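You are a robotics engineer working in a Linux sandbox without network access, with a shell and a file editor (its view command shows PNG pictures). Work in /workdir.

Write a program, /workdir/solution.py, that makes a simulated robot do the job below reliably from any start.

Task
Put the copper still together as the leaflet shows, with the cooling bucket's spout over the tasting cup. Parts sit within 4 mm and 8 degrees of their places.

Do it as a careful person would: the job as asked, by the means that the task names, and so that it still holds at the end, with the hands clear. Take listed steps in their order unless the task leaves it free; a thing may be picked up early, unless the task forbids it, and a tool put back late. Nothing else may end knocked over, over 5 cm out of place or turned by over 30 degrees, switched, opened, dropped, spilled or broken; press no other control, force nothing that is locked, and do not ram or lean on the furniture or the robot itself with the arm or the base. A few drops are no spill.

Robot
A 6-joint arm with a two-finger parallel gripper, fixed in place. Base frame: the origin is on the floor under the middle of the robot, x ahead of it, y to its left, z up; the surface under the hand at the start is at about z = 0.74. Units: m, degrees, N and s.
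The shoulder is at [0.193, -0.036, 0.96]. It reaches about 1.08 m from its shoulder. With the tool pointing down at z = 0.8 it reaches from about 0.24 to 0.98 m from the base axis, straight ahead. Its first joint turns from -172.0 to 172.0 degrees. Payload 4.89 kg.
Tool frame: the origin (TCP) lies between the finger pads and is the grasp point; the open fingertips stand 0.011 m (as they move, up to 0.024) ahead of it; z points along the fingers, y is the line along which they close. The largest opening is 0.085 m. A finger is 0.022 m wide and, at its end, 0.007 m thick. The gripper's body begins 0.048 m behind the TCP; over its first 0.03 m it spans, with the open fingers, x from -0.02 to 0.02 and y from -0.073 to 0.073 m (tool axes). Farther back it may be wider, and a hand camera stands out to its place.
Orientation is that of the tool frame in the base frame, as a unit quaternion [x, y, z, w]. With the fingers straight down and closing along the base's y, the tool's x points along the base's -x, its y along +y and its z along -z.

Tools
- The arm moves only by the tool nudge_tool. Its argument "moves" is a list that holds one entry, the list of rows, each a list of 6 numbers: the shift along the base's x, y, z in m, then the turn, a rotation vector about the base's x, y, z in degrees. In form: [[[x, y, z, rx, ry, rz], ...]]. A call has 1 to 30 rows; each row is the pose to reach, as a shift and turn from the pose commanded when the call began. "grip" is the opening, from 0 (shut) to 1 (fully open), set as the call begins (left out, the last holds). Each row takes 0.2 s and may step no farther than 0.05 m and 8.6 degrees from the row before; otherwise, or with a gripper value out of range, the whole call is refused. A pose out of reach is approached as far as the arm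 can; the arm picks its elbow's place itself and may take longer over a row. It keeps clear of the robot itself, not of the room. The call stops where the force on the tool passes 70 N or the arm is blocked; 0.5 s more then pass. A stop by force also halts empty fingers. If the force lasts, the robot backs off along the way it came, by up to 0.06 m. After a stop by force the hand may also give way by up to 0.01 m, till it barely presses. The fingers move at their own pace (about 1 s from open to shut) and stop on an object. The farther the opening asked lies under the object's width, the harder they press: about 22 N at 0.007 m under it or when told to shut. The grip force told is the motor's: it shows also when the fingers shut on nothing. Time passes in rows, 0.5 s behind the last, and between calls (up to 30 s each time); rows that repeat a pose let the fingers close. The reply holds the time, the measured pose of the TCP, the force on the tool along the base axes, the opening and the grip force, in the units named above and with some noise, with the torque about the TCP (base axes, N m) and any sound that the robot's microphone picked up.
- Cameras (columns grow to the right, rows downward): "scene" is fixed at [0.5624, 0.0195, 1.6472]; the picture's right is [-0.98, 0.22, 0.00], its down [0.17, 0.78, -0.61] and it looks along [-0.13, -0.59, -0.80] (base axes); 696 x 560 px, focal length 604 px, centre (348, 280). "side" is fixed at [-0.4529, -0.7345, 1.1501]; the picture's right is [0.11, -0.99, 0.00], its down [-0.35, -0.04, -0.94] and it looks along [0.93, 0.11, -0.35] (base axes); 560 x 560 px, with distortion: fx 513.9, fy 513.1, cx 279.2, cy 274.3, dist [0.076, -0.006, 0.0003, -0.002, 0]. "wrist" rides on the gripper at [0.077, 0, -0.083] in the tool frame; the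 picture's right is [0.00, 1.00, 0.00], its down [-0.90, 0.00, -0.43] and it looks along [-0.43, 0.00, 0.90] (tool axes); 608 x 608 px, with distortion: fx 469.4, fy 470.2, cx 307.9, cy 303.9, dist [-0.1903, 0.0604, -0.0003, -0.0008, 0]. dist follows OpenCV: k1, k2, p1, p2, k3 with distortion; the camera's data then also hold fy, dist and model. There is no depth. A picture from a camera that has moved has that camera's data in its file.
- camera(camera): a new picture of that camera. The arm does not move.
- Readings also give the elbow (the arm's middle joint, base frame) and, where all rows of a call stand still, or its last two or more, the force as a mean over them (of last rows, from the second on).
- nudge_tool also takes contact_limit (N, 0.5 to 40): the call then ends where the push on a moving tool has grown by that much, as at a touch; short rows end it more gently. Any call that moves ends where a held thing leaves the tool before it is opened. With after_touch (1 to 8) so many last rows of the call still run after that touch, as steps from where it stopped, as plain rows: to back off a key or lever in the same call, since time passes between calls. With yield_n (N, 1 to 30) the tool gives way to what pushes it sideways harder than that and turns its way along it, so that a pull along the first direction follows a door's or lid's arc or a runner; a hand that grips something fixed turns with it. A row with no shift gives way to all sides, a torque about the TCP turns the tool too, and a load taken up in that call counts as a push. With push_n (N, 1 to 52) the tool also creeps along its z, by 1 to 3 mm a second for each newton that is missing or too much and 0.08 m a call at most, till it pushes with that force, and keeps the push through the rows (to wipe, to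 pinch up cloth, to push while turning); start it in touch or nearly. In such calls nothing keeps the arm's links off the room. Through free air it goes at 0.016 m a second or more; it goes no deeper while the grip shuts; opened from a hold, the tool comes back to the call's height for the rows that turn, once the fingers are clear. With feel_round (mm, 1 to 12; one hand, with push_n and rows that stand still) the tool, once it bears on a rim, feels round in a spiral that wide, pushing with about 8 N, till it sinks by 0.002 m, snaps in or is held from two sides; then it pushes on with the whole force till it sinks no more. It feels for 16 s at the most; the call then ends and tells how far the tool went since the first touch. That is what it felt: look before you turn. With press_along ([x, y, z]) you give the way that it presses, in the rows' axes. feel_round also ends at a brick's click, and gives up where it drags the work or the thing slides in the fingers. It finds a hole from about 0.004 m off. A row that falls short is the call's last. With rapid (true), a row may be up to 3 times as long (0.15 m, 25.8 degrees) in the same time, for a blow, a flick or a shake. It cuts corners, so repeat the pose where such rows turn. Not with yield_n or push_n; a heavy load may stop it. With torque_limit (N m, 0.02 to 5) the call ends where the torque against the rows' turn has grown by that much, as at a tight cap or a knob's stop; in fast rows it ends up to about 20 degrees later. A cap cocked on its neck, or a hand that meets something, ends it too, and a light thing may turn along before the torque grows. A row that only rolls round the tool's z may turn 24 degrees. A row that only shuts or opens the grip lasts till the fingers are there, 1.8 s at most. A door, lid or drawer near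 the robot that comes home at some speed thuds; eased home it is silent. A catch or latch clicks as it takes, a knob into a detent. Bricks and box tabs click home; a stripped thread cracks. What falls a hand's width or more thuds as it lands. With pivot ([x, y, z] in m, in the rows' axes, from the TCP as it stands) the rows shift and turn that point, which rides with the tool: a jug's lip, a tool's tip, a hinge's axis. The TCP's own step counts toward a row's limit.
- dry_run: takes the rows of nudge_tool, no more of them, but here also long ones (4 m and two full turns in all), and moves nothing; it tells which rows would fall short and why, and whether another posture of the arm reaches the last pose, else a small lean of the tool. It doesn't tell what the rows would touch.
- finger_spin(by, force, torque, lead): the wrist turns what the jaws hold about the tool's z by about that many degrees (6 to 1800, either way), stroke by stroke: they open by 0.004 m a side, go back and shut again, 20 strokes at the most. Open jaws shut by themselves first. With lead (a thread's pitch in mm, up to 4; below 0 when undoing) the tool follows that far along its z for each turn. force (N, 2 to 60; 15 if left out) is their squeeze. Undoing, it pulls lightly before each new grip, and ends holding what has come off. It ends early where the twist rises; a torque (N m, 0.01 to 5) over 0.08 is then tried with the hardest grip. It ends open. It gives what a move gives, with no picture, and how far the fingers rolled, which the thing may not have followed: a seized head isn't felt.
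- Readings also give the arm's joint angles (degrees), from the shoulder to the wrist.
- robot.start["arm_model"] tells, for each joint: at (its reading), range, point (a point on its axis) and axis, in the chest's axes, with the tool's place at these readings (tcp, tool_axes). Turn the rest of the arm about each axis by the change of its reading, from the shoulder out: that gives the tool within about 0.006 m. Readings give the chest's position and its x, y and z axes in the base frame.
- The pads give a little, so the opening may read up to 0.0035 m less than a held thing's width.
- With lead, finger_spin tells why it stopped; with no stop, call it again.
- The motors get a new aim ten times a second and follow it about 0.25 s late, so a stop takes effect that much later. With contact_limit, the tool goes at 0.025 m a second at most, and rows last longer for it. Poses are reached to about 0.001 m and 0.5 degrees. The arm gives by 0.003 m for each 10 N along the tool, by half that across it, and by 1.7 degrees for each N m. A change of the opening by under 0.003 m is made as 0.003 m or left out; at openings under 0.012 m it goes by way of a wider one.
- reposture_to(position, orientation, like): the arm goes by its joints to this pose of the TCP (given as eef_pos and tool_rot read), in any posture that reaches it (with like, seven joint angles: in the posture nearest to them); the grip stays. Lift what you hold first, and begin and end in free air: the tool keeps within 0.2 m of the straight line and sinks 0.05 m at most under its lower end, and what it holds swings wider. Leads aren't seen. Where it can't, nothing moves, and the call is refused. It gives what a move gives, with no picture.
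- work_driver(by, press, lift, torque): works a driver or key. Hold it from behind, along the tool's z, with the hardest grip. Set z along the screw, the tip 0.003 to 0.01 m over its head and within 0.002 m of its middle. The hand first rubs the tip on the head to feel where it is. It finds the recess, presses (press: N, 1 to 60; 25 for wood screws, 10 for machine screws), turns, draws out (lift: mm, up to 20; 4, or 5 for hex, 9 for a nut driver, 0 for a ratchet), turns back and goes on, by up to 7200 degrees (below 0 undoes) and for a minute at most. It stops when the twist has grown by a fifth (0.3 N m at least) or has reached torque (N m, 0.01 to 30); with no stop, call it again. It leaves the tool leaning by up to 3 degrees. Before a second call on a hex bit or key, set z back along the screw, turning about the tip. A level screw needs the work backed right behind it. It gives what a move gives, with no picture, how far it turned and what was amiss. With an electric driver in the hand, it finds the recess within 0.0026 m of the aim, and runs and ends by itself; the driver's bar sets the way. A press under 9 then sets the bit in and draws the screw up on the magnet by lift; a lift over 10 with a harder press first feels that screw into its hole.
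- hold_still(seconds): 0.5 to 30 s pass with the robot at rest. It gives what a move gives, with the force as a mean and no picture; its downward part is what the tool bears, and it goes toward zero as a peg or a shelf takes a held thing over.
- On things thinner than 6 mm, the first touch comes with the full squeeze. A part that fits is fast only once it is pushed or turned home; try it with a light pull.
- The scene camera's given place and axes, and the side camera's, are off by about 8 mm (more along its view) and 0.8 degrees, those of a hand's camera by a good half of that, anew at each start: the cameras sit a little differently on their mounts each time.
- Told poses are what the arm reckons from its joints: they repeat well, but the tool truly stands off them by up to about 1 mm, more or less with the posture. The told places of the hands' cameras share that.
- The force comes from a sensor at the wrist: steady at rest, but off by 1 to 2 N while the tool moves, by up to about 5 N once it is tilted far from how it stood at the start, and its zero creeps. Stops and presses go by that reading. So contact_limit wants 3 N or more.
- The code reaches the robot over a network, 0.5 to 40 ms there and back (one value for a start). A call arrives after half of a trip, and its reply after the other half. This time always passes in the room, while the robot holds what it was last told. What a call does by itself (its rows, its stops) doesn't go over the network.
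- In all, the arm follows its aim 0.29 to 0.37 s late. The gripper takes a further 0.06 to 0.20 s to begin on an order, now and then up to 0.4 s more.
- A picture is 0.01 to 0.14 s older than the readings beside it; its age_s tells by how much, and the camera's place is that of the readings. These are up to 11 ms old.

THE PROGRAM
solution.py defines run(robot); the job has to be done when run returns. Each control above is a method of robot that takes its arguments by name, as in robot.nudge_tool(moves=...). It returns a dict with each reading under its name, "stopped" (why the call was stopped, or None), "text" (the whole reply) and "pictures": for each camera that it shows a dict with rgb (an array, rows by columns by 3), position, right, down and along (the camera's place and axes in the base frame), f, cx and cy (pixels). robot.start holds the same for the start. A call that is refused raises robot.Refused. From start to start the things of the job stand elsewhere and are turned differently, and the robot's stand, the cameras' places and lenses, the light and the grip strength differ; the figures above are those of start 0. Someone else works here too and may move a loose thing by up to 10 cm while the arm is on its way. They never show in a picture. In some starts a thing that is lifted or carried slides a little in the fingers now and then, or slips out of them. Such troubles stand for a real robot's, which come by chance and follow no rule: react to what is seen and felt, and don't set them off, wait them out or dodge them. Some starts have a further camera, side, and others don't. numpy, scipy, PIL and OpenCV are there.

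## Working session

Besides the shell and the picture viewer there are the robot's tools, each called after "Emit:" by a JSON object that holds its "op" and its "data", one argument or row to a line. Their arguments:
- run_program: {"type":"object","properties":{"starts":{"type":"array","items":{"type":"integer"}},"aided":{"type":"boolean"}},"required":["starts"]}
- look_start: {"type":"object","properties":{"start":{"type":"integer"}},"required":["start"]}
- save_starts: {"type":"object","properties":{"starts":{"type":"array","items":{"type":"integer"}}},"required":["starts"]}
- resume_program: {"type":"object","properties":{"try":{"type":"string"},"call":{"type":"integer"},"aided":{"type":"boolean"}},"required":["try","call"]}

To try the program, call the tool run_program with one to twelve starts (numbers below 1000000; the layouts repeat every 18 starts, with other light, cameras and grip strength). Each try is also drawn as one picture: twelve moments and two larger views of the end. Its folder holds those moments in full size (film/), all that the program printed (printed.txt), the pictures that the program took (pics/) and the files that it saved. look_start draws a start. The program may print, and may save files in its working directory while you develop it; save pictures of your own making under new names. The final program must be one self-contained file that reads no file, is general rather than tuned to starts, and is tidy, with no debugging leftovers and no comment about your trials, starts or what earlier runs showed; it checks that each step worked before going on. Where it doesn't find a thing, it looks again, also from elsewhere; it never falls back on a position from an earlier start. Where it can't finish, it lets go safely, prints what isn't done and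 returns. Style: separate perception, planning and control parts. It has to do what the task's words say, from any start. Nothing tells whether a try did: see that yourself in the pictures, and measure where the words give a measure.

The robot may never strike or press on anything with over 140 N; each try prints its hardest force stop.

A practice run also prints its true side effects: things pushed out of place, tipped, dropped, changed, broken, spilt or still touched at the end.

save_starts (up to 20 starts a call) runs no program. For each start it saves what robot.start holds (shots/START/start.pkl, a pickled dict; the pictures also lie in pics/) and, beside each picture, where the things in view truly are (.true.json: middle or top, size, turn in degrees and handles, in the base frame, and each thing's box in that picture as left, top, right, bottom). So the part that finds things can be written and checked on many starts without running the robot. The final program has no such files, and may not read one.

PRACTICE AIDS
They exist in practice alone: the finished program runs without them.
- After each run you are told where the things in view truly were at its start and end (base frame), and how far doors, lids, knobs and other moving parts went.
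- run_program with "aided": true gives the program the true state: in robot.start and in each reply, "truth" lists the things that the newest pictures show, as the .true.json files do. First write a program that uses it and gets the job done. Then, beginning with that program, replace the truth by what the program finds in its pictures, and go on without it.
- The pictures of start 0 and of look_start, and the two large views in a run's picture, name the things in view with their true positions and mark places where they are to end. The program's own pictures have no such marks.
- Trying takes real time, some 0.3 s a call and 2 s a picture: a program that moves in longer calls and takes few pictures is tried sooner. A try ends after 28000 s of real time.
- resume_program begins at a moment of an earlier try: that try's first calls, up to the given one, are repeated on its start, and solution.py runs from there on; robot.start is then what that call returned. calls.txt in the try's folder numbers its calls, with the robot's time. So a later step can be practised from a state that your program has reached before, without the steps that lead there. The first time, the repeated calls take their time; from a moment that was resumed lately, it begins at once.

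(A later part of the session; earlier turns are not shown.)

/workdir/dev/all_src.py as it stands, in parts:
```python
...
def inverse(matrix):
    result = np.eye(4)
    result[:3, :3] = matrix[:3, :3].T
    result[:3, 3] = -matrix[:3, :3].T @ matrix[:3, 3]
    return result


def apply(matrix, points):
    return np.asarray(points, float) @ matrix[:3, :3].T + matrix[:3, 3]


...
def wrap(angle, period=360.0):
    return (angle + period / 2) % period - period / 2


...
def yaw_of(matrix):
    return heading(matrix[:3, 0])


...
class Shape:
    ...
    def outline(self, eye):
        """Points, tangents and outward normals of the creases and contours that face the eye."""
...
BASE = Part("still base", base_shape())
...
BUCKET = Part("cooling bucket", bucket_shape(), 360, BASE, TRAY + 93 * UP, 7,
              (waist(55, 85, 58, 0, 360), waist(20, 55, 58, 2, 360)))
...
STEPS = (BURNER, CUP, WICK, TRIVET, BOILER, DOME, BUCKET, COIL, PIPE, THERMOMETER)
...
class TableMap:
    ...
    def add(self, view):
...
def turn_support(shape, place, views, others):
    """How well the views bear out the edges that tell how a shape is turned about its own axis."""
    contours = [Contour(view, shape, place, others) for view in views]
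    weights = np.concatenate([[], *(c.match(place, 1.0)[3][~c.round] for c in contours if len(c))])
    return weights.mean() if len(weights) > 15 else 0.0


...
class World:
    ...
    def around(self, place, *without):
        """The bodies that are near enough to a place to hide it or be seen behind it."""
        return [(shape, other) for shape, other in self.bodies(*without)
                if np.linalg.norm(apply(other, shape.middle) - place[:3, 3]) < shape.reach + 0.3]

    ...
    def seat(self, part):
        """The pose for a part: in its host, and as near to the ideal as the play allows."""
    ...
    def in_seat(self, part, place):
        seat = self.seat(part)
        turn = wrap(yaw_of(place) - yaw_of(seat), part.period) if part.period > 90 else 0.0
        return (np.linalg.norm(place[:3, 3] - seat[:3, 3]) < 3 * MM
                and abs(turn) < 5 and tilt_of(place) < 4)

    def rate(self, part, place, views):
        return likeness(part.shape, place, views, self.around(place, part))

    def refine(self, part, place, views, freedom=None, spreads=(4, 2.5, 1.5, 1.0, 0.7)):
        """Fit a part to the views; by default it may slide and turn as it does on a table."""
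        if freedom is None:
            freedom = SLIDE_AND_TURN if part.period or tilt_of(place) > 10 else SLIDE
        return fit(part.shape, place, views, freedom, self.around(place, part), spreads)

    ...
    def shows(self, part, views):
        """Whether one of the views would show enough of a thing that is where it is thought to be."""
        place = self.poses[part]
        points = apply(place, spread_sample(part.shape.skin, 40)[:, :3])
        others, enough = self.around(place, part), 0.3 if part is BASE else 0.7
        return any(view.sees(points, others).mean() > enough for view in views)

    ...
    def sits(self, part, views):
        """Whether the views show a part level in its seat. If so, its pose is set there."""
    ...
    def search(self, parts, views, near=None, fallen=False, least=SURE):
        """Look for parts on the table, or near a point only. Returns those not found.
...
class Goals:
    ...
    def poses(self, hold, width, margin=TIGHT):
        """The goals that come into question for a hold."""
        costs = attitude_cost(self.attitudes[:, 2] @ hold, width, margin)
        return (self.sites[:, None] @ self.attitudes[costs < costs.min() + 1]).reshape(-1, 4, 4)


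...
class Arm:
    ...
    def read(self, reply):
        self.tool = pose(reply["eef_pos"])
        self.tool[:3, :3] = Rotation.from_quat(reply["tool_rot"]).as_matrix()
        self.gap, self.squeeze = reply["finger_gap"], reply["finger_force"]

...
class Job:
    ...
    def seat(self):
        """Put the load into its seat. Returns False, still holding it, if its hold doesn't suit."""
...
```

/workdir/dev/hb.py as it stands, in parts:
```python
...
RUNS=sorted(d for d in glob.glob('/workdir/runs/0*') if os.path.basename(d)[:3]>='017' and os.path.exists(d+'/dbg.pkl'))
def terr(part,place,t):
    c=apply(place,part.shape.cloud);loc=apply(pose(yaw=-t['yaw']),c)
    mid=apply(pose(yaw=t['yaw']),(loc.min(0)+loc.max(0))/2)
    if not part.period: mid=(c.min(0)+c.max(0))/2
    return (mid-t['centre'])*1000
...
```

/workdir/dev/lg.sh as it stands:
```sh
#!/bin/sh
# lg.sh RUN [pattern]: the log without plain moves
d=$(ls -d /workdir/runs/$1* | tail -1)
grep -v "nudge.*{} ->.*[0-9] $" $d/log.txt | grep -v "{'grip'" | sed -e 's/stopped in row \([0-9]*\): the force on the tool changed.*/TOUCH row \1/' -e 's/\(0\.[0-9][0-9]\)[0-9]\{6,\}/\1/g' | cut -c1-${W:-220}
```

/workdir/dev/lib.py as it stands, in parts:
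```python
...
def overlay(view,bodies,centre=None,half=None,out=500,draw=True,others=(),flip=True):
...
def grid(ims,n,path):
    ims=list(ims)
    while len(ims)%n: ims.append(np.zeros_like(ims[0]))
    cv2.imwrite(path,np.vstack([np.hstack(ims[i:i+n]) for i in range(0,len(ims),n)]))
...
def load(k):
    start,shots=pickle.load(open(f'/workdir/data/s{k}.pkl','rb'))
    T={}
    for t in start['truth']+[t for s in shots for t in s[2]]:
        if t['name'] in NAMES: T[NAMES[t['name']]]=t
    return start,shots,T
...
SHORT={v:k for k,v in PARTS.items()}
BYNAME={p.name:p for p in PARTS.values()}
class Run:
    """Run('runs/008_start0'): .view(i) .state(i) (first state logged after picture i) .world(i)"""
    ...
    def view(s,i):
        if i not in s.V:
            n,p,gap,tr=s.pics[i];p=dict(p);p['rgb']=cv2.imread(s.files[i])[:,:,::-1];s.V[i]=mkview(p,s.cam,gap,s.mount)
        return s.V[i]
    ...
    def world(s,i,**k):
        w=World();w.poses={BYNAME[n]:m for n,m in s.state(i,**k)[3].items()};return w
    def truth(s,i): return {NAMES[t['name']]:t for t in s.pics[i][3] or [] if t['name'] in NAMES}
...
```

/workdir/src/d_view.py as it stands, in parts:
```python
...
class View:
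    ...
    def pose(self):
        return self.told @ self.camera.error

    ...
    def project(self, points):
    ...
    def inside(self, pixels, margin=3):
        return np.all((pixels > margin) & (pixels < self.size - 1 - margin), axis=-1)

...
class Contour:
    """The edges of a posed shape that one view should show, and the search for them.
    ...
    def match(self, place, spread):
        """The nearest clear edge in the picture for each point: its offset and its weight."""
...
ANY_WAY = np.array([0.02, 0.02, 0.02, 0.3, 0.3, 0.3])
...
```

```bash
cd /workdir && python3 - <<'E'
import pickle,numpy as np
np.set_printoptions(precision=1,suppress=True)
rows=pickle.load(open('/workdir/data/hb7_0.pkl','rb'))+pickle.load(open('/workdir/data/hb7_1.pkl','rb'))
last=None
for r in rows:
    if r['E']>3.5:
        key=(r['run'],r['part'])
        if key!=last: print(r['run'],r['part'],r['i'],'k',r['k'],'t',r['tilt'],round(r['mytilt']),f"E{r['E']:.1f} old{r['old']:.1f}",r['e'],r['opts'][:7])
        last=key
E
W=190 sh dev/lg.sh 024_start106 | sed -n '/take cooling/,/take coil/p' | grep -v "follow still\|in hand\|cam " | head -70
```

```text
018_start13 boiler 102 k 0 t 85 84 E12.4 old12.5 [  1.3   3.3 -11.9] [(0.05, 46.7), (0.04, 47.3), (0.02, 45.5), (0.07, 35.5), (0.06, 34.2), (0.04, 24.6), (-0.03, 45.1)]
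018_start13 bucket 138 k 1 t 0 0 E8.1 old7.7 [-2.9  2.4 -7.2] [(0.66, 8.1), (0.64, 8.1), (0.62, 8.1)]
023_start35 trivet 48 k 1 t 11 10 E4.1 old4.2 [-1.7 -3.6 -0.5] [(0.59, 4.0), (0.63, 4.1), (0.61, 4.1)]
024_start105 thermometer 106 k 2 t 78 78 E5.3 old44.7 [-4.2  2.8  1.8] [(0.64, 5.3), (0.64, 5.5), (0.62, 5.5)]
018_start14 dome 93 k 1 t 2 0 E4.0 old3.9 [2.9 1.6 1.2] [(0.57, 4.0), (0.56, 3.9), (0.54, 3.9)]
018_start14 coil 124 k 1 t 0 0 E3.7 old3.6 [ 3.1 -0.6 -1.9] [(0.6, 3.7), (0.59, 3.7), (0.57, 3.7)]
018_start14 pipe 151 k 0 t 91 87 E7.3 old4.0 [-0.9  0.1 -5.7] [(0.24, 4.0), (0.54, 7.0), (0.52, 7.0), (0.54, 7.3), (0.53, 9.4), (0.5, 13.4), (0.5, 7.5)]
019_start18 coil 128 k 1 t 19 19 E5.0 old11.0 [-2.1  3.7 -2.6] [(0.32, 16.8), (0.36, 18.8), (0.23, 10.9), (0.3, 23.9), (0.3, 22.5), (0.26, 25.1), (0.29, 23.1)]
019_start22 bucket 112 k 1 t 0 1 E20.8 old21.3 [-18.3   9.9  -0.6] [(0.62, 20.9), (0.62, 20.8), (0.6, 20.8)]
020_start25 pipe 99 k 4 t 3 5 E3.6 old9.1 [-1.  -1.2  2.8] [(0.58, 4.2), (0.65, 3.6), (0.63, 3.6)]
024_start102 dome 76 k 1 t 0 1 E4.1 old3.9 [-1.4  3.5  1.5] [(0.59, 4.5), (0.59, 4.1), (0.57, 4.0)]
024_start102 pipe 117 k 0 t 91 90 E5.4 old41.3 [-0.6  1.3  5. ] [(0.46, 3.0), (0.56, 5.4), (0.53, 5.2)]
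024_start106 bucket 87 k 1 t 0 0 E6.7 old6.6 [ 0.3  1.6 -6.5] [(0.59, 6.7), (0.58, 6.6), (0.56, 6.6)]
024_start108 trivet 79 k 1 t 1 0 E8.9 old8.8 [-5.5 -1.2 -6.9] [(0.56, 8.9), (0.56, 8.8), (0.54, 8.8)]
[220 t500 c79] take cooling bucket  
[220 t500 c79] reach_for cooling bucket  
[222 t507 c79] follow cooling bucket  => True 0.87 cooling  (442.3,-625.7,740.0 y154.4 t0.0) err[0.2, -0.6, 0.5] truth(y154.0 t0 z[0.74, 0.825])
[225 t511 c79] follow cooling bucket  => True 0.83 cooling  (442.2,-625.6,740.0 y153.9 t0.0) err[0.1, -0.5, 0.5] truth(y154.0 t0 z[0.74, 0.825])
[227 t516 c79]     nudge 15 [-0.5, -0.2, -39.4, 0.0, 0.3, 0.0] {'contact_limit': 4} -> [0.4426, -0.6265, 0.8103] F [0.3, -0.5, 0.7] M [0.08, 0.06, 0.0] g 0.0701 0.2 
[229 t521 c79]     nudge 12 [0.0, 0.0, 40.0, 0.0, 0.0, 0.0] {'contact_limit': 15} -> [0.4426, -0.6258, 0.8498] F [0.4, -0.6, -1.9] M [0.1, 0.07, -0.01] g 0.0576 30.6 
[230 t521 c79] look  => hold (-0.6,-0.4,70.8 y-165.0 t179.5) part (442.0,-626.0,779.0 y153.9 t0.2) err[-0.3, -0.8, -0.5] truth(y154.0 t0 z[0.779, 0.864])
[230 t521 c79] seat 
[231 t523 c80]     nudge 7 [-0.0, -0.0, 100.0, -0.0, -0.0, -0.0] {} -> [0.4424, -0.6257, 0.9494] F [0.5, -0.4, 0.0] M [0.07, 0.08, -0.01] g 0.0432 0.1 stopped in row 6: the held thing left t
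[231 t523 c80] seat raised Mishap('stopped in row 6: the held thing left the tool; the commanded pose is now the measured one') 
[231 t523 c80] recover 
[233 t527 c80] find cooling bucket 
[244 t561 c89] pick_out cooling bucket    => 0.88 (420.0,-559.5,769.0 y-130.6 t90.0)
[254 t603 c92] examine cooling bucket  => True 0.86 cooling  (420.2,-559.4,769.0 y-130.6 t90.0) err[-0.9, -1.3, 7.0] truth(y-131.0 t90 z[0.716, 0.808])
[254 t603 c92] find cooling bucket  => cooling  (420.2,-559.4,769.0 y-130.6 t90.0) err[-0.9, -1.3, 7.0] truth(y-131.0 t90 z[0.716, 0.808])
[254 t603 c92] fetch cooling bucket
[254 t603 c104] choose_hold cooling bucket => cooling bucket w58 tool (364.1,-521.1,780.4 y128.2 t142.1) part (420.2,-559.4,769.0 y-130.6 t90.0)
[254 t603 c104] take cooling bucket  
[254 t603 c104] reach_for cooling bucket  
[258 t631 c104] follow cooling bucket  => True 0.82 cooling  (420.6,-559.5,769.0 y-130.7 t90.0) err[-0.5, -1.3, 7.0] truth(y-131.0 t90 z[0.716, 0.808])
[261 t635 c104] follow cooling bucket  => True 0.79 cooling  (420.9,-559.7,769.0 y-130.6 t90.0) err[-0.2, -1.6, 7.0] truth(y-131.0 t90 z[0.716, 0.808])
[263 t641 c104]     nudge 15 [23.2, 7.1, -31.4, 0.1, 0.1, -0.1] {'contact_limit': 4} -> [0.3649, -0.521, 0.7808] F [0.8, -0.7, 0.2] M [0.08, 0.14, 0.12] g 0.0701 0.0 
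[265 t645 c104]     nudge 12 [0.0, 0.0, 40.0, 0.0, 0.0, 0.0] {'contact_limit': 15} -> [0.3649, -0.5207, 0.8206] F [0.7, 0.2, -2.4] M [0.03, 0.08, 0.03] g 0.0573 31.0 
[266 t645 c105] look  => hold (-6.4,11.9,68.2 y-59.9 t109.4) part (421.4,-559.3,809.6 y-131.0 t90.0) err[-0.5, -0.9, 7.6] truth(y-131.0 t90 z[0.756, 0.848])
[266 t645 c105] seat 
[266 t645 c105] seat  => False
[266 t645 c105] set_down 
[266 t645 c105] choose_rest   => part (410.0,-580.0,740.0 y75.0 t0.0) tool (396.8,-583.1,808.2 y15.1 t109.4)
[271 t658 c105] look  => hold (-6.4,11.8,67.9 y-59.5 t109.6) part (410.2,-579.4,765.1 y75.0 t0.3) err[0.2, 0.1, 0.6] truth(y74.0 t0 z[0.765, 0.85])
[273 t661 c105]     nudge 5 [0.6, -0.1, -5.7, 0.3, -0.1, -0.1] {'contact_limit': 4} -> [0.3968, -0.5831, 0.8103] F [2.2, 0.7, -0.6] M [-0.06, 0.35, 0.05] g 0.0573 30.8 
[274 t663 c105]     nudge 14 [0.1, -0.0, -7.4, -0.3, 0.1, -0.0] {'contact_limit': 3} -> [0.3968, -0.5829, 0.8079] F [2.8, 0.8, 1.1] M [-0.1, 0.4, 0.06] g 0.0573 31.1 TOUCH row 6
[274 t663 c105] release 
[284 t690 c108] examine cooling bucket  => True 0.85 cooling  (409.1,-579.1,740.1 y74.2 t0.3) err[-0.9, 0.7, 0.6] truth(y75.0 t0 z[0.74, 0.825])
[284 t690 c108] fetch cooling bucket
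[284 t690 c108] choose_hold cooling bucket => cooling bucket w58 tool (408.9,-579.3,810.0 y164.2 t179.7) part (409.1,-579.1,740.1 y74.2 t0.3)
[284 t690 c108] take cooling bucket  
[284 t690 c108] reach_for cooling bucket  
[287 t703 c109] follow cooling bucket  => True 0.84 cooling  (409.3,-579.1,740.1 y77.0 t0.3) err[-0.6, 0.6, 0.6] truth(y75.0 t0 z[0.74, 0.825])
[290 t707 c109] follow cooling bucket  => True 0.84 cooling  (409.0,-578.9,740.1 y125.5 t0.3) err[-8.6, 12.3, 0.6] truth(y75.0 t0 z[0.74, 0.825])
[290 t707 c109] reach_for raised Mishap('something has been moved') 
[290 t707 c109] take raised Mishap('something has been moved') 
[290 t707 c109] fetch raised Mishap('something has been moved') 
[290 t707 c109] fetch cooling bucket
[290 t707 c109] choose_hold cooling bucket => cooling bucket w58 tool (409.1,-579.2,810.0 y-144.5 t179.7) part (409.0,-578.9,740.1 y125.5 t0.3)
[290 t707 c109] take cooling bucket  
[290 t707 c109] reach_for cooling bucket  
[293 t713 c109] follow cooling bucket  => True 0.81 cooling  (408.9,-579.1,740.1 y140.4 t0.3) err[-12.7, 17.3, 0.6] truth(y75.0 t0 z[0.74, 0.825])
[293 t713 c109] reach_for raised Mishap('something has been moved') 
[293 t713 c109] take raised Mishap('something has been moved') 
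[293 t713 c109] fetch raised Mishap('something has been moved') 
[293 t713 c109] fetch cooling bucket
[293 t713 c109] choose_hold cooling bucket => cooling bucket w58 tool (409.0,-579.4,810.0 y-9.6 t179.7) part (408.9,-579.1,740.1 y140.4 t0.3)
[293 t713 c109] take cooling bucket  
[293 t713 c109] reach_for cooling bucket  
[297 t727 c110] follow cooling bucket  => True 0.78 cooling  (409.1,-579.4,740.1 y141.7 t0.3) err[-12.4, 17.3, 0.6] truth(y75.0 t0 z[0.74, 0.825])
[300 t732 c110] follow cooling bucket  => True 0.74 cooling  (409.2,-579.3,740.1 y140.9 t0.3) err[-12.3, 17.2, 0.6] truth(y75.0 t0 z[0.74, 0.825])
[302 t737 c110]     nudge 15 [-0.1, 0.6, -40.8, 0.0, 0.4, -0.2] {'contact_limit': 4} -> [0.4097, -0.5795, 0.8095] F [0.7, 0.2, 0.8] M [-0.03, 0.11, 0.01] g 0.0704 0.1 
[304 t742 c110]     nudge 12 [0.0, 0.0, 40.0, 0.0, 0.0, 0.0] {'contact_limit': 15} -> [0.4097, -0.5792, 0.8501] F [0.6, 0.0, -1.8] M [0.01, 0.08, -0.02] g 0.0576 30.8 
[305 t742 c110] look  => hold (0.4,-0.2,68.9 y-150.4 t179.7) part (409.2,-578.9,781.2 y141.0 t0.4) err[-11.9, 16.8, 0.7] truth(y74.0 t0 z[0.78, 0.865])
[305 t742 c110] seat 
[309 t755 c110] look  => hold (-0.2,-0.5,70.4 y-150.7 t179.5) part (620.6,-423.3,868.8 y-35.4 t0.8) err[11.3, -17.8, -0.7] truth(y-106.0 t1 z[0.869, 0.955])
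[311 t756 c111] look  => hold (-0.3,-0.5,70.4 y-150.1 t179.5) part (620.8,-423.5,869.8 y-36.5 t0.4) err[12.0, -17.8, -0.7] truth(y-106.0 t1 z[0.87, 0.956])
[313 t758 c111] look  => hold (-0.3,-0.4,70.4 y-151.5 t179.5) part (620.5,-422.5,848.4 y-34.6 t0.3) err[11.5, -17.1, -0.1] truth(y-106.0 t1 z[0.848, 0.934])
[315 t762 c112]     nudge 7 [-0.1, -0.2, -8.1, -0.0, -0.2, 0.0] {'contact_limit': 4} -> [0.6206, -0.424, 0.9064] F [-0.4, 0.1, -0.7] M [-0.01, -0.05, 0.0] g 0.0573 30.8 
[316 t764 c112]     nudge 15 [-0.5, 0.6, -8.0, -0.0, -0.2, 0.0] {'contact_limit': 3} -> [0.6203, -0.4232, 0.9032] F [0.9, -0.7, 0.5] M [0.06, 0.07, 0.0] g 0.0573 30.3 TOUCH row 8
[317 t764 c112] look  => hold (-0.2,-0.4,70.2 y-150.5 t178.7) part (619.8,-422.8,833.0 y-37.1 t0.6) err[11.2, -18.1, -0.5] truth(y-107.0 t0 z[0.833, 0.918])
[317 t764 c112] release 
[319 t769 c112] confirm cooling bucket
[331 t811 c119] examine cooling bucket  => True 0.75 cooling  (619.6,-423.1,833.0 y-107.5 t0.6) err[0.1, -0.5, 0.5] truth(y-107.0 t0 z[0.833, 0.918])
[331 t811 c119] confirm cooling bucket => False cooling  (619.6,-423.1,833.0 y-107.5 t0.6) err[0.1, -0.5, 0.5] truth(y-107.0 t0 z[0.833, 0.918]) seat (620.6,-423.3,833.0 y-36.0 t0.0)
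```

```bash
cd /workdir && W=200 sh dev/lg.sh 024_start102 | sed -n '/^\[407/,$p' | grep -v "in hand\|follow still" | cut -c1-200 | grep -v "nudge\|reach_for\|fetch\|release" | tail -75
```

```text
[427 t1016 c125]    cam 129
[430 t1025 c125]    cam 130
[434 t1042 c125]    cam 131
[434 t1042 c130] examine swan neck  => False 0.04 swan nec (482.1,-264.9,1014.0 y-30.4 t154.0) err[-67.4, -55.7, 203.4] truth(y98.0 t94 z[0.733, 0.784])
[434 t1042 c130] relocate swan neck
[434 t1042 c130] find swan neck 
[437 t1057 c130]    cam 132
[442 t1069 c130]    cam 133
[444 t1073 c130]    cam 134
[444 t1073 c135] pick_out swan neck    => 0.77 (583.0,-302.5,773.6 y98.0 t93.4)
[448 t1095 c135]    cam 135
[451 t1105 c135]    cam 136
[454 t1114 c135]    cam 137
[454 t1114 c138] examine swan neck  => True 0.88 swan nec (583.1,-302.5,773.6 y98.1 t93.4) err[-1.3, -1.1, 0.8] truth(y98.0 t94 z[0.733, 0.784])
[454 t1114 c138] find swan neck  => swan nec (583.1,-302.5,773.6 y98.1 t93.4) err[-1.3, -1.1, 0.8] truth(y98.0 t94 z[0.733, 0.784])
[454 t1114 c138] confirm swan neck => False swan nec (583.1,-302.5,773.6 y98.1 t93.4) err[-1.3, -1.1, 0.8] truth(y98.0 t94 z[0.733, 0.784]) seat (501.0,-247.7,935.0 y-37.8 t0.0)
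[454 t1114 c138] seat  => True
[454 t1114 c138] choose_hold swan neck => swan neck w11 tool (656.7,-249.2,774.5 y-80.3 t131.8) part (583.1,-302.5,773.6 y98.1 t93.4)
[454 t1114 c138] take swan neck  
[458 t1132 c138]    cam 138
[458 t1132 c138] follow swan neck  => True 0.88 swan nec (582.6,-302.4,773.6 y97.9 t93.4) err[-1.5, -1.0, 0.8] truth(y98.0 t94 z[0.733, 0.784])
[461 t1137 c138]    cam 139
[461 t1137 c139] follow swan neck  => True 0.80 swan nec (582.6,-302.2,773.6 y97.8 t93.4) err[-1.2, -0.9, 0.8] truth(y98.0 t94 z[0.733, 0.784])
[466 t1147 c139]    cam 140
[466 t1147 c139] look  => hold (42.0,13.0,77.8 y158.1 t118.8) part (582.9,-300.1,820.9 y97.2 t97.8) err[-0.7, -0.4, -1.2] truth(y97.0 t101 z[0.769, 0.834])
[466 t1147 c139] seat 
[470 t1161 c139]    cam 141
[470 t1161 c139] look  => hold (41.8,12.6,77.6 y158.7 t118.9) part (500.3,-247.1,996.4 y-38.4 t0.1) err[-1.2, 0.9, -0.6] truth(y-37.0 t3 z[0.995, 1.078])
[472 t1162 c139]    cam 142
[472 t1162 c139] look  => hold (41.8,12.5,77.5 y158.7 t119.1) part (501.0,-247.6,980.2 y-37.9 t0.6) err[-0.8, 0.9, -0.3] truth(y-37.0 t3 z[0.979, 1.061])
[472 t1162 c140] follow dome  => True 0.61 dome (501.0,-247.8,908.2 y-37.9 t0.0) err[-0.0, 0.1, 0.2] truth(y93.0 t0 z[0.908, 0.984])
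[472 t1162 c140] follow coil  => False None coil (615.5,-337.4,844.0 y-37.8 t0.0) err[-1.5, 0.6, 0.6] truth(y-122.0 t0 z[0.844, 0.949])
[474 t1164 c140]    cam 143
[474 t1164 c140] look  => hold (42.1,12.9,76.7 y157.7 t115.3) part (503.7,-245.4,957.8 y-36.9 t3.8) err[-1.2, 0.9, 0.4] truth(y-37.0 t3 z[0.957, 1.039])
[474 t1164 c140] follow dome  => True 0.71 dome (500.9,-247.3,908.2 y-37.9 t0.0) err[-0.1, 0.7, 0.2] truth(y93.0 t0 z[0.908, 0.984])
[474 t1164 c140] follow coil  => False None coil (615.5,-337.4,844.0 y-37.8 t0.0) err[-1.5, 0.6, 0.6] truth(y-122.0 t0 z[0.844, 0.949])
[478 t1171 c140]    cam 144
[478 t1171 c140] look  => hold (42.3,12.9,76.7 y156.9 t115.5) part (501.7,-248.0,935.0 y-37.3 t0.4) err[-0.6, 1.3, -0.2] truth(y-38.0 t0 z[0.935, 1.016])
[480 t1176 c140] confirm swan neck
[482 t1178 c140]    cam 145
[485 t1188 c140]    cam 146
[485 t1188 c141] confirm swan neck => True swan nec (500.6,-248.4,935.0 y-37.8 t0.0) err[-1.4, 0.9, 0.0] truth(y-38.0 t0 z[0.935, 1.016]) seat (501.8,-247.4,935.0 y-38.2 t0.0)
[485 t1188 c141] seat  => True
[485 t1188 c142] choose_hold thermometer => thermometer w32 tool (537.3,-696.4,777.0 y134.8 t180.0) part (537.3,-696.4,740.0 y-0.2 t0.0)
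[485 t1188 c142] take thermometer  
[487 t1195 c142]    cam 147
[487 t1195 c142] follow thermometer  => True 0.85 thermome (537.3,-696.3,740.0 y-0.2 t0.0) err[-0.7, 0.7, 0.1] truth(y-37.0 t0 z[0.74, 0.77])
[490 t1200 c142]    cam 148
[490 t1200 c142] follow thermometer  => True 0.82 thermome (537.5,-696.6,740.0 y-0.2 t0.0) err[-0.5, 0.4, 0.1] truth(y-37.0 t0 z[0.74, 0.77])
[495 t1210 c142]    cam 149
[495 t1210 c142] look  => hold (0.0,-0.2,36.7 y135.1 t179.1) part (537.8,-696.5,780.0 y-0.3 t0.5) err[-0.4, 0.6, 0.2] truth(y-37.0 t0 z[0.78, 0.81])
[495 t1210 c142] seat 
[498 t1218 c142]    cam 150
[498 t1218 c142] look  => hold (0.1,-0.2,37.5 y135.1 t179.0) part (501.1,-247.6,1041.4 y6.9 t0.1) err[0.2, 0.4, 0.6] truth(y-27.0 t0 z[1.041, 1.071])
[500 t1219 c142]    cam 151
[500 t1219 c143] look  => hold (0.1,-0.3,37.5 y135.1 t179.2) part (500.9,-247.8,1041.4 y6.9 t0.3) err[-0.1, 0.3, 0.6] truth(y-27.0 t0 z[1.041, 1.071])
[500 t1219 c143] follow swan neck  => True 0.66 swan nec (500.2,-248.3,935.0 y-37.8 t0.0) err[-1.8, 0.9, 0.0] truth(y-38.0 t0 z[0.935, 1.016])
[502 t1221 c143]    cam 152
[502 t1221 c143] look  => hold (0.2,-0.3,37.4 y135.1 t179.1) part (501.2,-247.9,1021.1 y6.9 t0.2) err[-0.7, 0.1, 0.3] truth(y-27.0 t1 z[1.021, 1.051])
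[502 t1221 c143] follow swan neck  => True 0.53 swan nec (500.6,-248.6,935.0 y-37.8 t0.0) err[-1.4, 0.7, 0.0] truth(y-38.0 t0 z[0.935, 1.016])
[506 t1228 c143]    cam 153
[506 t1228 c143] look  => hold (0.2,-0.4,37.2 y135.1 t179.1) part (501.1,-248.1,994.7 y6.9 t0.3) err[0.1, 0.0, 0.9] truth(y-27.0 t0 z[0.994, 1.024])
[508 t1233 c143] confirm thermometer
[510 t1235 c143]    cam 154
[513 t1244 c144]    cam 155
[513 t1244 c144] confirm thermometer => True thermome (501.2,-248.0,994.0 y-37.4 t0.0) err[0.2, 0.0, 0.1] truth(y-27.0 t0 z[0.994, 1.024]) seat (500.6,-248.3,994.0 y-37.4 t0.0)
[513 t1244 c144] seat  => True
[513 t1244 c144] check_still 
[515 t1248 c144]    cam 156
[517 t1252 c144]    cam 157
[520 t1261 c144]    cam 158
[522 t1266 c145]    cam 159
[522 t1266 c150] unload 
[522 t1266 c150] stand_clear 
[524 t1280 c150] END
```

```bash
cd /workdir && cat > dev/c1.py <<'E'
exec(open('/workdir/dev/lib.py').read())
R=Run('024_start102');I=range(156,160);V=[R.view(i) for i in I];w=R.world(159,last=True);w.seated=set(STEPS)
print(R.truth(159).get('bucket'),R.truth(158).get('base'))
pl=w.poses[BUCKET];print(yaw_of(pl),yaw_of(w.seat(BUCKET)),w.shows(BUCKET,V))
oth=w.around(pl,BUCKET)
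for a in range(-16,17,2): print(a,round(turn_support(BUCKET.shape,pl@pose(yaw=a),V,oth),2),end=' | ')
print(w.sits(BUCKET,V),yaw_of(w.poses[BUCKET]))
grid([overlay(v,[(BUCKET.shape,w.poses[BUCKET])],others=oth,out=450) for v in V],4,'/workdir/dev/o.png')
E
python3 dev/c1.py
```

```text
{'name': 'cooling bucket', 'centre': [0.609, -0.351, 0.875], 'size': [0.058, 0.09, 0.085], 'yaw': -30.0, 'tilt': 0, 'foot_top_z': [0.833, 0.918]} {'name': 'still base', 'centre': [0.546, -0.297, 0.79], 'size': [0.27, 0.16, 0.1], 'yaw': -38.0, 'tilt': 0, 'foot_top_z': [0.74, 0.84]}
-37.00852692039554 -37.71731926537082 False
-16 0.19 | -14 0.19 | -12 0.19 | -10 0.21 | -8 0.19 | -6 0.17 | -4 0.16 | -2 0.18 | 0 0.24 | 2 0.35 | 4 0.33 | 6 0.36 | 8 0.56 | 10 0.63 | 12 0.48 | 14 0.42 | 16 0.38 | False -37.00852692039554
```

View /workdir/dev/o.png

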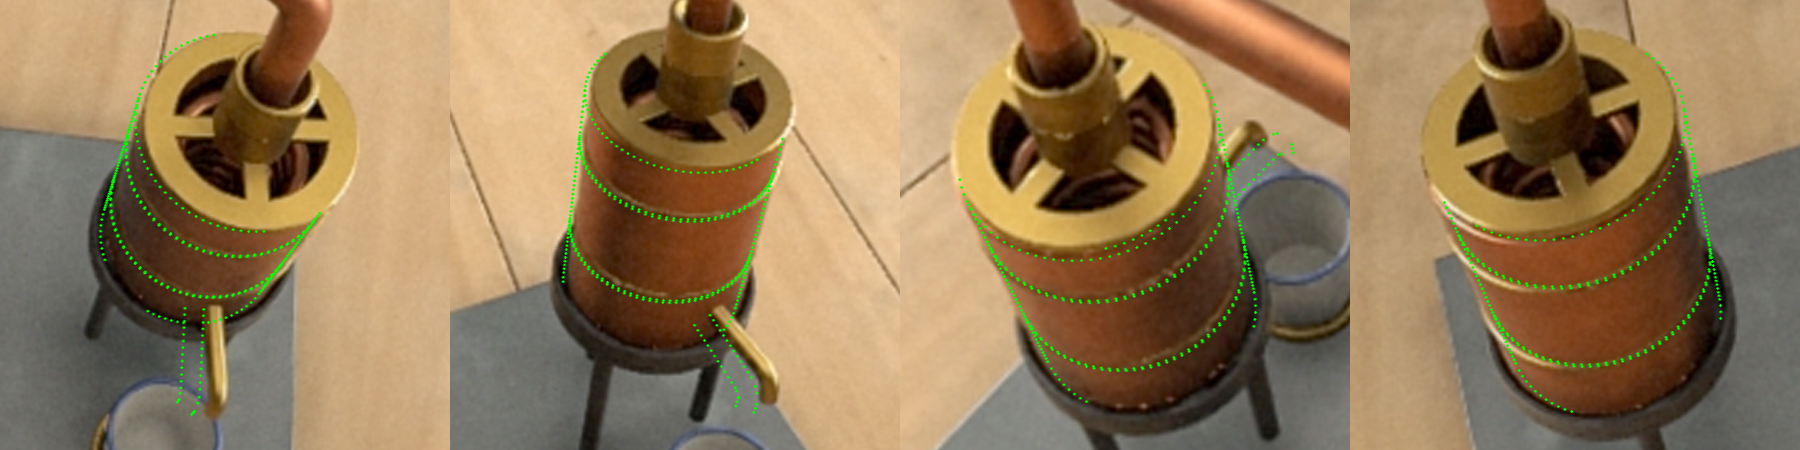

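```bash
cd /workdir && cat > dev/c2.py <<'E'
exec(open('/workdir/dev/hb.py').read())
for d in RUNS[int(sys.argv[1])::2]:
    L=open(d+'/log.txt').read().split('\n')
    idx=[n for n,l in enumerate(L) if l.endswith('check_still ')]
    if not idx or d.endswith('020_start23'): continue
    R=Run(d)
    for n in idx:
        I=[int(m.group(1)) for l in L[n:] if (m:=re.search(r"   cam (\d+)",l))][:4]
        if len(I)<4: continue
        V=[R.view(i) for i in I];w=R.world(I[-1],last=False)
        w.seated=set()
        for p in STEPS:
            if p in w.poses and w.in_seat(p,w.poses[p]): w.seated.add(p)
        out=[]
        for p in STEPS:
            if p not in w.seated: out.append(' '*13);continue
            pl=w.poses[p];oth=w.around(pl,p)
            vis=max(len(Contour(v,p.shape,pl,oth))/max(1,len(p.shape.outline(apply(inverse(pl),v.eye))[0])*0+len(Contour(v,p.shape,pl)))*v.inside(v.project(apply(pl,p.shape.cloud[::20]))).mean() for v in V)
            sh=w.shows(p,V);sc=w.rate(p,pl,V) or 0;ok=w.sits(p,V);w.poses[p]=pl
            out.append(f"{'S' if sh else '-'}{vis:.2f} {sc:.2f} {'ok' if ok else 'NO'}")
        print(os.path.basename(d)[9:].ljust(3),'|'.join(out),flush=True)
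E
(python3 dev/c2.py 0 > /tmp/a0 & python3 dev/c2.py 1 > /tmp/a1; wait); echo "    burner       |cup          |wick         |trivet       |boiler       |dome         |bucket       |coil         |pipe         |thermo"; cat /tmp/a0 /tmp/a1
```

```text
    burner       |cup          |wick         |trivet       |boiler       |dome         |bucket       |coil         |pipe         |thermo
10  -0.10 0.00 NO|S0.98 0.46 ok|-0.00 0.00 NO|-0.22 0.54 ok|S0.75 0.73 ok|S0.78 0.73 ok|-0.69 0.40 ok|S0.90 0.66 ok|S0.70 0.93 ok|S1.00 0.77 ok
8   -0.04 0.00 NO|S0.97 0.53 ok|-0.00 0.00 NO|-0.19 0.59 ok|S0.74 0.76 ok|S0.81 0.63 ok|-0.69 0.56 ok|S0.88 0.65 ok|S0.71 0.79 ok|S1.00 0.68 ok
11  -0.64 0.47 ok|S1.00 0.38 NO|S0.84 0.35 NO|S1.00 0.36 NO|             |             |             |             |             |             
13  S1.00 0.91 ok|             |             |             |             |             |             |             |             |             
13  -0.08 0.00 NO|S1.00 0.41 NO|-0.00 0.00 NO|-0.22 0.73 ok|S0.71 0.92 ok|S1.00 0.79 ok|             |             |             |             
13  -0.00 0.00 NO|S1.00 0.43 ok|-0.00 0.00 NO|-0.26 0.71 ok|S0.68 0.87 ok|S1.00 0.74 ok|S1.00 0.85 ok|             |             |             
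13  -0.07 0.00 NO|S1.00 0.43 ok|-0.00 0.00 NO|-0.26 0.71 ok|S0.76 0.79 ok|S0.81 0.61 ok|-0.70 0.59 ok|S0.85 0.53 ok|S0.73 0.91 ok|S1.00 0.67 ok
17  -0.04 0.00 NO|S0.96 0.51 ok|-0.00 0.00 NO|-0.23 0.47 ok|S0.71 0.77 ok|S0.82 0.66 ok|-0.68 0.53 ok|S0.86 0.66 ok|S0.72 0.86 ok|S1.00 0.67 ok
19  -0.16 0.16 NO|S0.99 0.55 ok|-0.00 0.00 NO|-0.25 0.64 ok|S0.79 0.73 ok|S0.78 0.59 ok|-0.73 0.56 ok|S0.89 0.73 ok|S0.71 0.72 ok|S1.00 0.64 ok
21  -0.11 0.00 NO|S1.00 0.60 ok|-0.00 0.00 NO|-0.24 0.63 ok|S0.72 0.91 ok|S0.82 0.70 ok|-0.70 0.63 ok|-0.85 0.65 ok|S0.71 0.84 ok|S1.00 0.67 ok
15  -0.00 0.00 NO|S0.96 0.49 ok|-0.00 0.00 NO|-0.24 0.60 ok|S0.68 0.84 ok|S0.82 0.65 ok|-0.69 0.52 ok|S0.86 0.75 ok|S0.69 0.94 ok|S1.00 0.69 ok
22  -0.17 0.00 NO|S0.95 0.53 ok|-0.00 0.00 NO|-0.26 0.65 ok|S0.73 0.88 ok|S0.81 0.80 ok|-0.71 0.49 ok|S0.92 0.53 ok|S0.74 0.90 ok|S0.95 0.71 ok
24  -0.10 0.00 NO|S0.97 0.57 ok|-0.00 0.00 NO|-0.27 0.51 ok|S0.73 0.92 ok|S0.81 0.52 ok|-0.66 0.53 ok|S0.88 0.63 ok|S0.73 0.86 ok|S1.00 0.73 ok
26  -0.04 0.00 NO|S0.96 0.58 ok|-0.00 0.00 NO|-0.25 0.62 ok|S0.72 0.88 ok|S0.82 0.72 ok|-0.69 0.50 ok|S0.84 0.43 ok|S0.70 0.79 ok|S1.00 0.71 ok
28  -0.17 0.00 NO|S0.95 0.38 ok|-0.00 0.00 NO|-0.26 0.48 ok|S0.74 0.87 ok|S0.80 0.70 ok|-0.73 0.42 ok|S0.92 0.61 ok|S0.73 0.89 ok|S1.00 0.64 ok
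23  -0.07 0.00 NO|S0.98 0.54 ok|-0.00 0.00 NO|-0.27 0.57 ok|S0.72 0.79 ok|S0.82 0.64 ok|-0.67 0.58 ok|S0.85 0.71 ok|S0.72 0.89 ok|S1.00 0.64 ok
31  -0.04 0.00 NO|S0.97 0.61 ok|-0.00 0.00 NO|-0.25 0.62 ok|S0.72 0.86 ok|S0.82 0.70 ok|-0.67 0.60 ok|S0.84 0.75 ok|S0.71 0.81 ok|S1.00 0.68 ok
33  -0.09 0.00 NO|S0.98 0.60 ok|-0.00 0.00 NO|-0.25 0.54 ok|S0.73 0.90 ok|S0.79 0.77 ok|-0.68 0.61 ok|S0.86 0.66 ok|S0.73 0.64 ok|S0.99 0.67 ok
35  -0.04 0.00 NO|S1.00 0.47 ok|-0.00 0.00 NO|-0.26 0.61 ok|S0.74 0.77 ok|S0.79 0.77 ok|-0.68 0.50 ok|S0.87 0.69 ok|S0.72 0.54 ok|S1.00 0.57 ok
101 -0.07 0.00 NO|S0.95 0.52 ok|-0.00 0.00 NO|-0.27 0.47 ok|S0.76 0.87 ok|S0.83 0.71 ok|-0.72 0.50 ok|S0.88 0.45 ok|S0.72 0.84 ok|S1.00 0.68 ok
103 -0.09 0.00 NO|S1.00 0.35 NO|-0.00 0.00 NO|-0.23 0.66 ok|S0.69 0.85 ok|S1.00 0.69 ok|             |             |             |             
103 -0.17 0.00 NO|S0.98 0.45 ok|-0.00 0.00 NO|-0.24 0.59 ok|S0.73 0.82 ok|S0.83 0.65 ok|-0.70 0.62 ok|S0.86 0.72 ok|S0.72 0.87 ok|S1.00 0.68 ok
107 -0.08 0.00 NO|S1.00 0.58 ok|-0.00 0.00 NO|-0.25 0.57 ok|S0.77 0.79 ok|S0.82 0.63 ok|-0.68 0.56 ok|S0.86 0.68 ok|S0.70 0.77 ok|S1.00 0.52 ok
109 -0.02 0.00 NO|S0.98 0.37 NO|-0.00 0.00 NO|-0.23 0.66 ok|S0.76 0.85 ok|S0.77 0.72 ok|-0.66 0.40 NO|S0.89 0.75 ok|S0.70 0.79 ok|S1.00 0.57 ok
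111 -0.08 0.00 NO|S0.96 0.31 NO|-0.00 0.00 NO|-0.19 0.44 ok|S0.77 0.71 ok|S0.82 0.50 ok|-0.69 0.39 NO|S0.87 0.36 ok|S0.71 0.73 ok|S1.00 0.59 ok
7   -0.07 0.00 NO|S0.96 0.45 NO|-0.00 0.00 NO|-0.25 0.54 ok|S0.74 0.71 ok|S0.82 0.68 ok|-0.66 0.55 ok|S0.86 0.63 ok|S0.72 0.82 ok|S1.00 0.59 ok
9   -0.08 0.00 NO|S0.95 0.52 ok|-0.00 0.00 NO|-0.18 0.46 ok|S0.76 0.64 ok|S0.79 0.51 ok|-0.72 0.44 ok|S0.87 0.71 ok|S0.71 0.46 ok|S1.00 0.48 ok
12  -0.09 0.00 NO|S1.00 0.49 ok|-0.00 0.00 NO|-0.25 0.56 ok|S0.71 0.84 ok|S0.82 0.66 ok|-0.69 0.48 ok|S0.84 0.52 ok|S0.71 0.84 ok|S1.00 0.69 ok
14  -0.02 0.00 NO|S0.95 0.48 ok|-0.00 0.00 NO|-0.21 0.55 ok|S0.67 0.90 ok|S1.00 0.60 ok|S1.00 0.82 ok|             |             |             
14  -0.03 0.00 NO|S0.95 0.47 ok|-0.00 0.00 NO|-0.21 0.54 ok|S0.68 0.90 ok|S1.00 0.70 ok|-0.64 0.45 ok|S1.00 0.81 ok|             |             
14  -0.06 0.00 NO|S0.95 0.46 ok|-0.00 0.00 NO|-0.19 0.52 ok|S0.72 0.84 ok|S0.82 0.76 ok|-0.66 0.50 ok|S0.88 0.75 ok|S0.71 0.84 ok|S0.98 0.58 ok
16  -0.03 0.00 NO|S0.94 0.52 ok|-0.00 0.00 NO|-0.23 0.62 ok|S0.69 0.87 ok|S0.81 0.50 ok|-0.71 0.41 NO|S0.88 0.39 ok|S0.73 0.85 ok|S1.00 0.76 ok
18  -0.01 0.00 NO|S1.00 0.33 NO|-0.00 0.00 NO|-0.19 0.50 ok|S0.72 0.83 ok|S1.00 0.71 ok|             |             |             |             
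18  -0.01 0.00 NO|S0.95 0.34 NO|-0.00 0.00 NO|-0.22 0.45 ok|S0.71 0.78 ok|S0.81 0.64 ok|-0.69 0.35 NO|S0.91 0.57 ok|S0.71 0.89 ok|S1.00 0.80 ok
22  -0.08 0.00 NO|S0.96 0.50 ok|-0.00 0.00 NO|-0.27 0.62 ok|S0.73 0.91 ok|S0.79 0.77 ok|-0.70 0.40 NO|S0.89 0.68 ok|S0.75 0.72 ok|S1.00 0.71 ok
20  -0.07 0.00 NO|S1.00 0.62 ok|-0.00 0.00 NO|-0.24 0.65 ok|S0.78 0.86 ok|S0.82 0.75 ok|-0.71 0.59 ok|S0.88 0.75 ok|S0.71 0.76 ok|S1.00 0.48 ok
25  -0.13 0.00 NO|S1.00 0.52 ok|-0.00 0.00 NO|-0.25 0.62 ok|S0.77 0.77 ok|S0.82 0.56 ok|-0.67 0.62 ok|S0.83 0.71 ok|S0.70 0.71 ok|S0.99 0.60 ok
27  -0.08 0.00 NO|S0.96 0.47 ok|-0.00 0.00 NO|-0.27 0.49 ok|S0.76 0.77 ok|S0.80 0.69 ok|-0.70 0.45 ok|-0.85 0.54 ok|S0.72 0.69 ok|S1.00 0.37 NO
29  -0.06 0.00 NO|S0.96 0.56 ok|-0.00 0.00 NO|-0.28 0.68 ok|S0.74 0.86 ok|S0.82 0.57 ok|-0.66 0.51 ok|S0.87 0.47 ok|S0.72 0.89 ok|S1.00 0.68 ok
30  -0.02 0.00 NO|S0.97 0.51 ok|-0.00 0.00 NO|-0.26 0.59 ok|S0.73 0.83 ok|S0.81 0.76 ok|-0.70 0.47 ok|S0.84 0.36 ok|S0.70 0.86 ok|S1.00 0.68 ok
32  -0.00 0.00 NO|S1.00 0.46 ok|-0.00 0.00 NO|-0.26 0.46 ok|S0.73 0.79 ok|S0.83 0.69 ok|-0.67 0.39 ok|S0.88 0.60 ok|S0.70 0.73 ok|S1.00 0.73 ok
34  -0.02 0.00 NO|S1.00 0.47 ok|-0.00 0.00 NO|-0.26 0.49 ok|S0.73 0.74 ok|S0.82 0.68 ok|-0.68 0.46 ok|S0.85 0.71 ok|S0.71 0.69 ok|S1.00 0.78 ok
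100 -0.11 0.00 NO|S0.97 0.51 ok|-0.00 0.00 NO|-0.24 0.66 ok|S0.77 0.84 ok|S0.83 0.67 ok|-0.69 0.53 ok|S0.85 0.71 ok|S0.73 0.81 ok|S0.95 0.66 ok
102 -0.02 0.00 NO|S1.00 0.65 ok|-0.00 0.00 NO|-0.24 0.65 ok|S0.74 0.67 ok|S0.81 0.74 ok|-0.69 0.41 NO|S0.83 0.72 ok|S0.70 0.93 ok|S1.00 0.75 ok
104 -0.06 0.00 NO|S0.96 0.46 ok|-0.00 0.00 NO|-0.18 0.47 ok|S0.78 0.82 ok|S0.82 0.69 ok|-0.70 0.44 ok|S0.88 0.60 ok|S0.70 0.57 ok|S0.98 0.61 ok
106 -0.09 0.00 NO|S0.96 0.47 ok|-0.00 0.00 NO|-0.28 0.52 ok|S0.75 0.87 ok|S0.79 0.76 ok|-0.67 0.55 ok|S0.88 0.75 ok|S0.75 0.79 ok|S1.00 0.70 ok
108 S0.62 0.80 ok|S1.00 0.40 NO|S0.84 0.64 ok|             |             |             |             |             |             |             
108 -0.03 0.00 NO|S0.97 0.36 NO|-0.00 0.00 NO|-0.22 0.43 ok|S0.69 0.70 ok|S0.80 0.66 ok|-0.69 0.27 NO|S0.91 0.60 ok|S0.71 0.87 ok|S1.00 0.75 ok
110 -0.02 0.00 NO|S1.00 0.57 ok|-0.00 0.00 NO|-0.24 0.63 ok|S0.76 0.71 ok|S0.80 0.66 ok|-0.69 0.61 ok|S0.87 0.73 ok|S0.71 0.83 ok|S0.98 0.50 ok
```

```bash
cd /workdir && cat > dev/c3.py <<'E'
exec(open('/workdir/dev/hb.py').read())
def G(shape,place,V,oth):
    W=np.concatenate([[],*(c.match(place,1.0)[3] for v in V if len(c:=Contour(v,shape,place,oth))>=10)])
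    return (W.mean() if len(W) else 0),len(W)
rows=[]
for d in RUNS[int(sys.argv[1])::2]:
    L=open(d+'/log.txt').read().split('\n')
    if d.endswith('020_start23'): continue
    R=Run(d)
    for n,l in enumerate(L):
        m=re.search(r'\] (check_still|confirm) ([a-z ]*)$',l)
        if not m: continue
        I=[]
        for x in L[n+1:]:
            if (c:=re.search(r"   cam (\d+)",x)): I.append(int(c.group(1)))
            if 'follow still' in x: break
        I=I[:4]
        if not I: continue
        V=[R.view(i) for i in I];w=R.world(I[-1],last=False)
        w.seated=set()
        if BASE not in w.poses: continue
        for p in STEPS:
            if p in w.poses and w.in_seat(p,w.poses[p]): w.seated.add(p)
        P=[BYNAME[m.group(2)]] if m.group(2) else list(w.seated)
        nxt=next((p for p in STEPS if p not in w.seated and p not in P),None)
        for p in P+([nxt] if nxt else []):
            t=next((R.truth(i)[SHORT[p]] for i in I if SHORT[p] in R.truth(i)),None)
            seat=w.seat(p);turn=wrap(yaw_of(w.poses[p])-yaw_of(seat),p.period) if p.period and p in P and p in w.poses else 0
            lv=w.refine(p,seat@pose(yaw=turn),V);oth=w.around(lv,p)
            fr=w.refine(p,lv,V,ANY_WAY,(6,4,2.5,1.5,1.0,0.7))
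            good=p in P and (t is None or np.linalg.norm(terr(p,seat,t))<3.5 and t['tilt']<4)
            rows.append(dict(run=os.path.basename(d),i=I[0],kind=m.group(1),p=SHORT[p],good=good,absent=p not in P,G=G(p.shape,lv,V,oth),Gf=G(p.shape,fr,V,oth),L=w.rate(p,lv,V),Lf=w.rate(p,fr,V),ins=w.in_seat(p,lv),insf=w.in_seat(p,fr),ts=turn_support(p.shape,lv,V,oth),t=t and (np.round(terr(p,seat,t),1).tolist(),t['tilt'])))
    pickle.dump(rows,open(f'/workdir/data/c3_{sys.argv[1]}.pkl','wb'))
E
(python3 dev/c3.py 0 & python3 dev/c3.py 1; wait); cat > dev/c4.py <<'E'
import pickle,numpy as np
np.set_printoptions(precision=2,suppress=True)
rows=pickle.load(open('/workdir/data/c3_0.pkl','rb'))+pickle.load(open('/workdir/data/c3_1.pkl','rb'))
for p in 'burner cup wick trivet boiler dome bucket coil pipe thermometer'.split():
    for kind in ('confirm','check_still'):
        R=[r for r in rows if r['p']==p and r['good'] and r['kind']==kind and r['L'] is not None]
        if R: print(f'{p:8.8} {kind:5.5} n{len(R):3} G',np.percentile([r['G'][0] for r in R],[0,10,50]),'L',np.percentile([r['L'] for r in R],[0,10,50]),'Gf-G',np.percentile([r['Gf'][0]-r['G'][0] for r in R],[50,100]),'ins',np.mean([r['ins'] for r in R]).round(2),np.mean([r['insf'] for r in R]).round(2),'N',int(np.median([r['G'][1] for r in R])), np.percentile([r['ts'] for r in R],[0,10,50]) if p=='bucket' else '')
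    R=[r for r in rows if r['p']==p and r['absent'] and r['L'] is not None]
    if R: print(f'{p:8.8} absnt n{len(R):3} G',np.percentile([r['G'][0] for r in R],[50,90,100]),'L',np.percentile([r['L'] for r in R],[50,90,100]))
for r in rows:
    if not r['good'] and not r['absent']: print(r['run'],r['i'],r['kind'],r['p'],r['t'],np.round([r['G'][0],r['Gf'][0],r['L'] or 0,r['Lf'] or 0,r['ts']],2),r['ins'],r['insf'])
E
python3 dev/c4.py
```

```text
burner   confi n 44 G [0.57 0.61 0.65] L [0.7  0.79 0.83] Gf-G [0.01 0.06] ins 1.0 1.0 N 349 
burner   check n 12 G [0.41 0.42 0.57] L [0.01 0.06 0.38] Gf-G [0.06 0.21] ins 0.25 0.08 N 51 
cup      confi n 53 G [0.2  0.61 0.65] L [0.03 0.54 0.64] Gf-G [0.01 0.04] ins 1.0 0.92 N 605 
cup      check n 48 G [0.54 0.6  0.66] L [0.29 0.39 0.49] Gf-G [0.   0.02] ins 0.98 0.98 N 895 
cup      absnt n 40 G [0.23 0.29 0.36] L [0.02 0.03 0.05]
wick     confi n 46 G [0.3  0.54 0.62] L [0.   0.64 0.74] Gf-G [0.01 0.11] ins 1.0 0.98 N 162 
wick     check n  2 G [0.53 0.54 0.58] L [0.35 0.38 0.5 ] Gf-G [0.01 0.01] ins 1.0 1.0 N 324 
wick     absnt n 33 G [0.19 0.23 0.72] L [0.01 0.03 0.67]
trivet   confi n 45 G [0.56 0.6  0.64] L [0.66 0.75 0.81] Gf-G [0.   0.02] ins 1.0 1.0 N 1241 
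trivet   check n 47 G [0.46 0.5  0.58] L [0.39 0.5  0.6 ] Gf-G [0.01 0.04] ins 1.0 0.79 N 406 
trivet   absnt n 47 G [0.12 0.14 0.15] L [0.01 0.01 0.02]
boiler   confi n 43 G [0.57 0.61 0.66] L [0.74 0.8  0.85] Gf-G [0.   0.02] ins 1.0 1.0 N 1105 
boiler   check n 46 G [0.6  0.62 0.67] L [0.75 0.79 0.87] Gf-G [0.   0.01] ins 1.0 1.0 N 1547 
boiler   absnt n 47 G [0.13 0.15 0.18] L [0.   0.   0.06]
dome     confi n 42 G [0.53 0.57 0.61] L [0.56 0.61 0.67] Gf-G [0.   0.02] ins 1.0 1.0 N 519 
dome     check n 46 G [0.56 0.58 0.62] L [0.59 0.71 0.76] Gf-G [0.   0.02] ins 1.0 1.0 N 970 
dome     absnt n 43 G [0.26 0.28 0.31] L [0.   0.   0.02]
bucket   confi n 40 G [0.55 0.58 0.63] L [0.65 0.71 0.78] Gf-G [0.   0.03] ins 1.0 1.0 N 989 [0.6  0.63 0.67]
bucket   check n 42 G [0.49 0.57 0.62] L [0.26 0.42 0.52] Gf-G [0.   0.03] ins 0.98 0.9 N 1352 [0.58 0.61 0.65]
bucket   absnt n 49 G [0.2  0.27 0.36] L [0.   0.   0.01]
coil     confi n 41 G [0.58 0.6  0.63] L [0.66 0.76 0.81] Gf-G [0.   0.04] ins 1.0 1.0 N 679 
coil     check n 41 G [0.56 0.58 0.62] L [0.65 0.7  0.75] Gf-G [0.   0.01] ins 1.0 0.95 N 1226 
coil     absnt n 45 G [0.27 0.3  0.32] L [0.   0.   0.01]
pipe     confi n 41 G [0.64 0.65 0.68] L [0.77 0.81 0.87] Gf-G [0.   0.03] ins 1.0 0.98 N 573 
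pipe     check n 40 G [0.64 0.67 0.7 ] L [0.78 0.84 0.9 ] Gf-G [0.   0.02] ins 1.0 0.95 N 858 
pipe     absnt n 42 G [0.16 0.22 0.26] L [0.   0.01 0.02]
thermome confi n 41 G [0.49 0.6  0.65] L [0.43 0.72 0.79] Gf-G [0.   0.06] ins 1.0 1.0 N 252 
thermome check n 40 G [0.54 0.62 0.67] L [0.39 0.53 0.69] Gf-G [0.   0.05] ins 1.0 1.0 N 465 
thermome absnt n 42 G [0.2  0.24 0.37] L [0.   0.02 0.03]
024_start105 131 confirm thermometer ([-216.4, -208.5, 254.1], 180) [0.26 0.37 0.04 0.07 0.  ] False False
019_start20 189 confirm dome ([-1003.7, -714.2, 917.2], 81) [0.26 0.74 0.01 0.   0.  ] True False
019_start22 116 confirm bucket ([-12.5, -1.5, 0.5], 0) [0.63 0.64 0.77 0.78 0.22] False False
019_start22 147 check_still bucket ([-12.5, -1.7, 0.5], 0) [0.59 0.61 0.39 0.43 0.12] False False
024_start102 128 confirm pipe ([-57.1, -63.8, 216.0], 94) [0.28 0.29 0.01 0.01 0.17] True False
024_start106 100 confirm bucket ([11.4, -18.7, 0.5], 0) [0.63 0.63 0.72 0.72 0.17] True True
```

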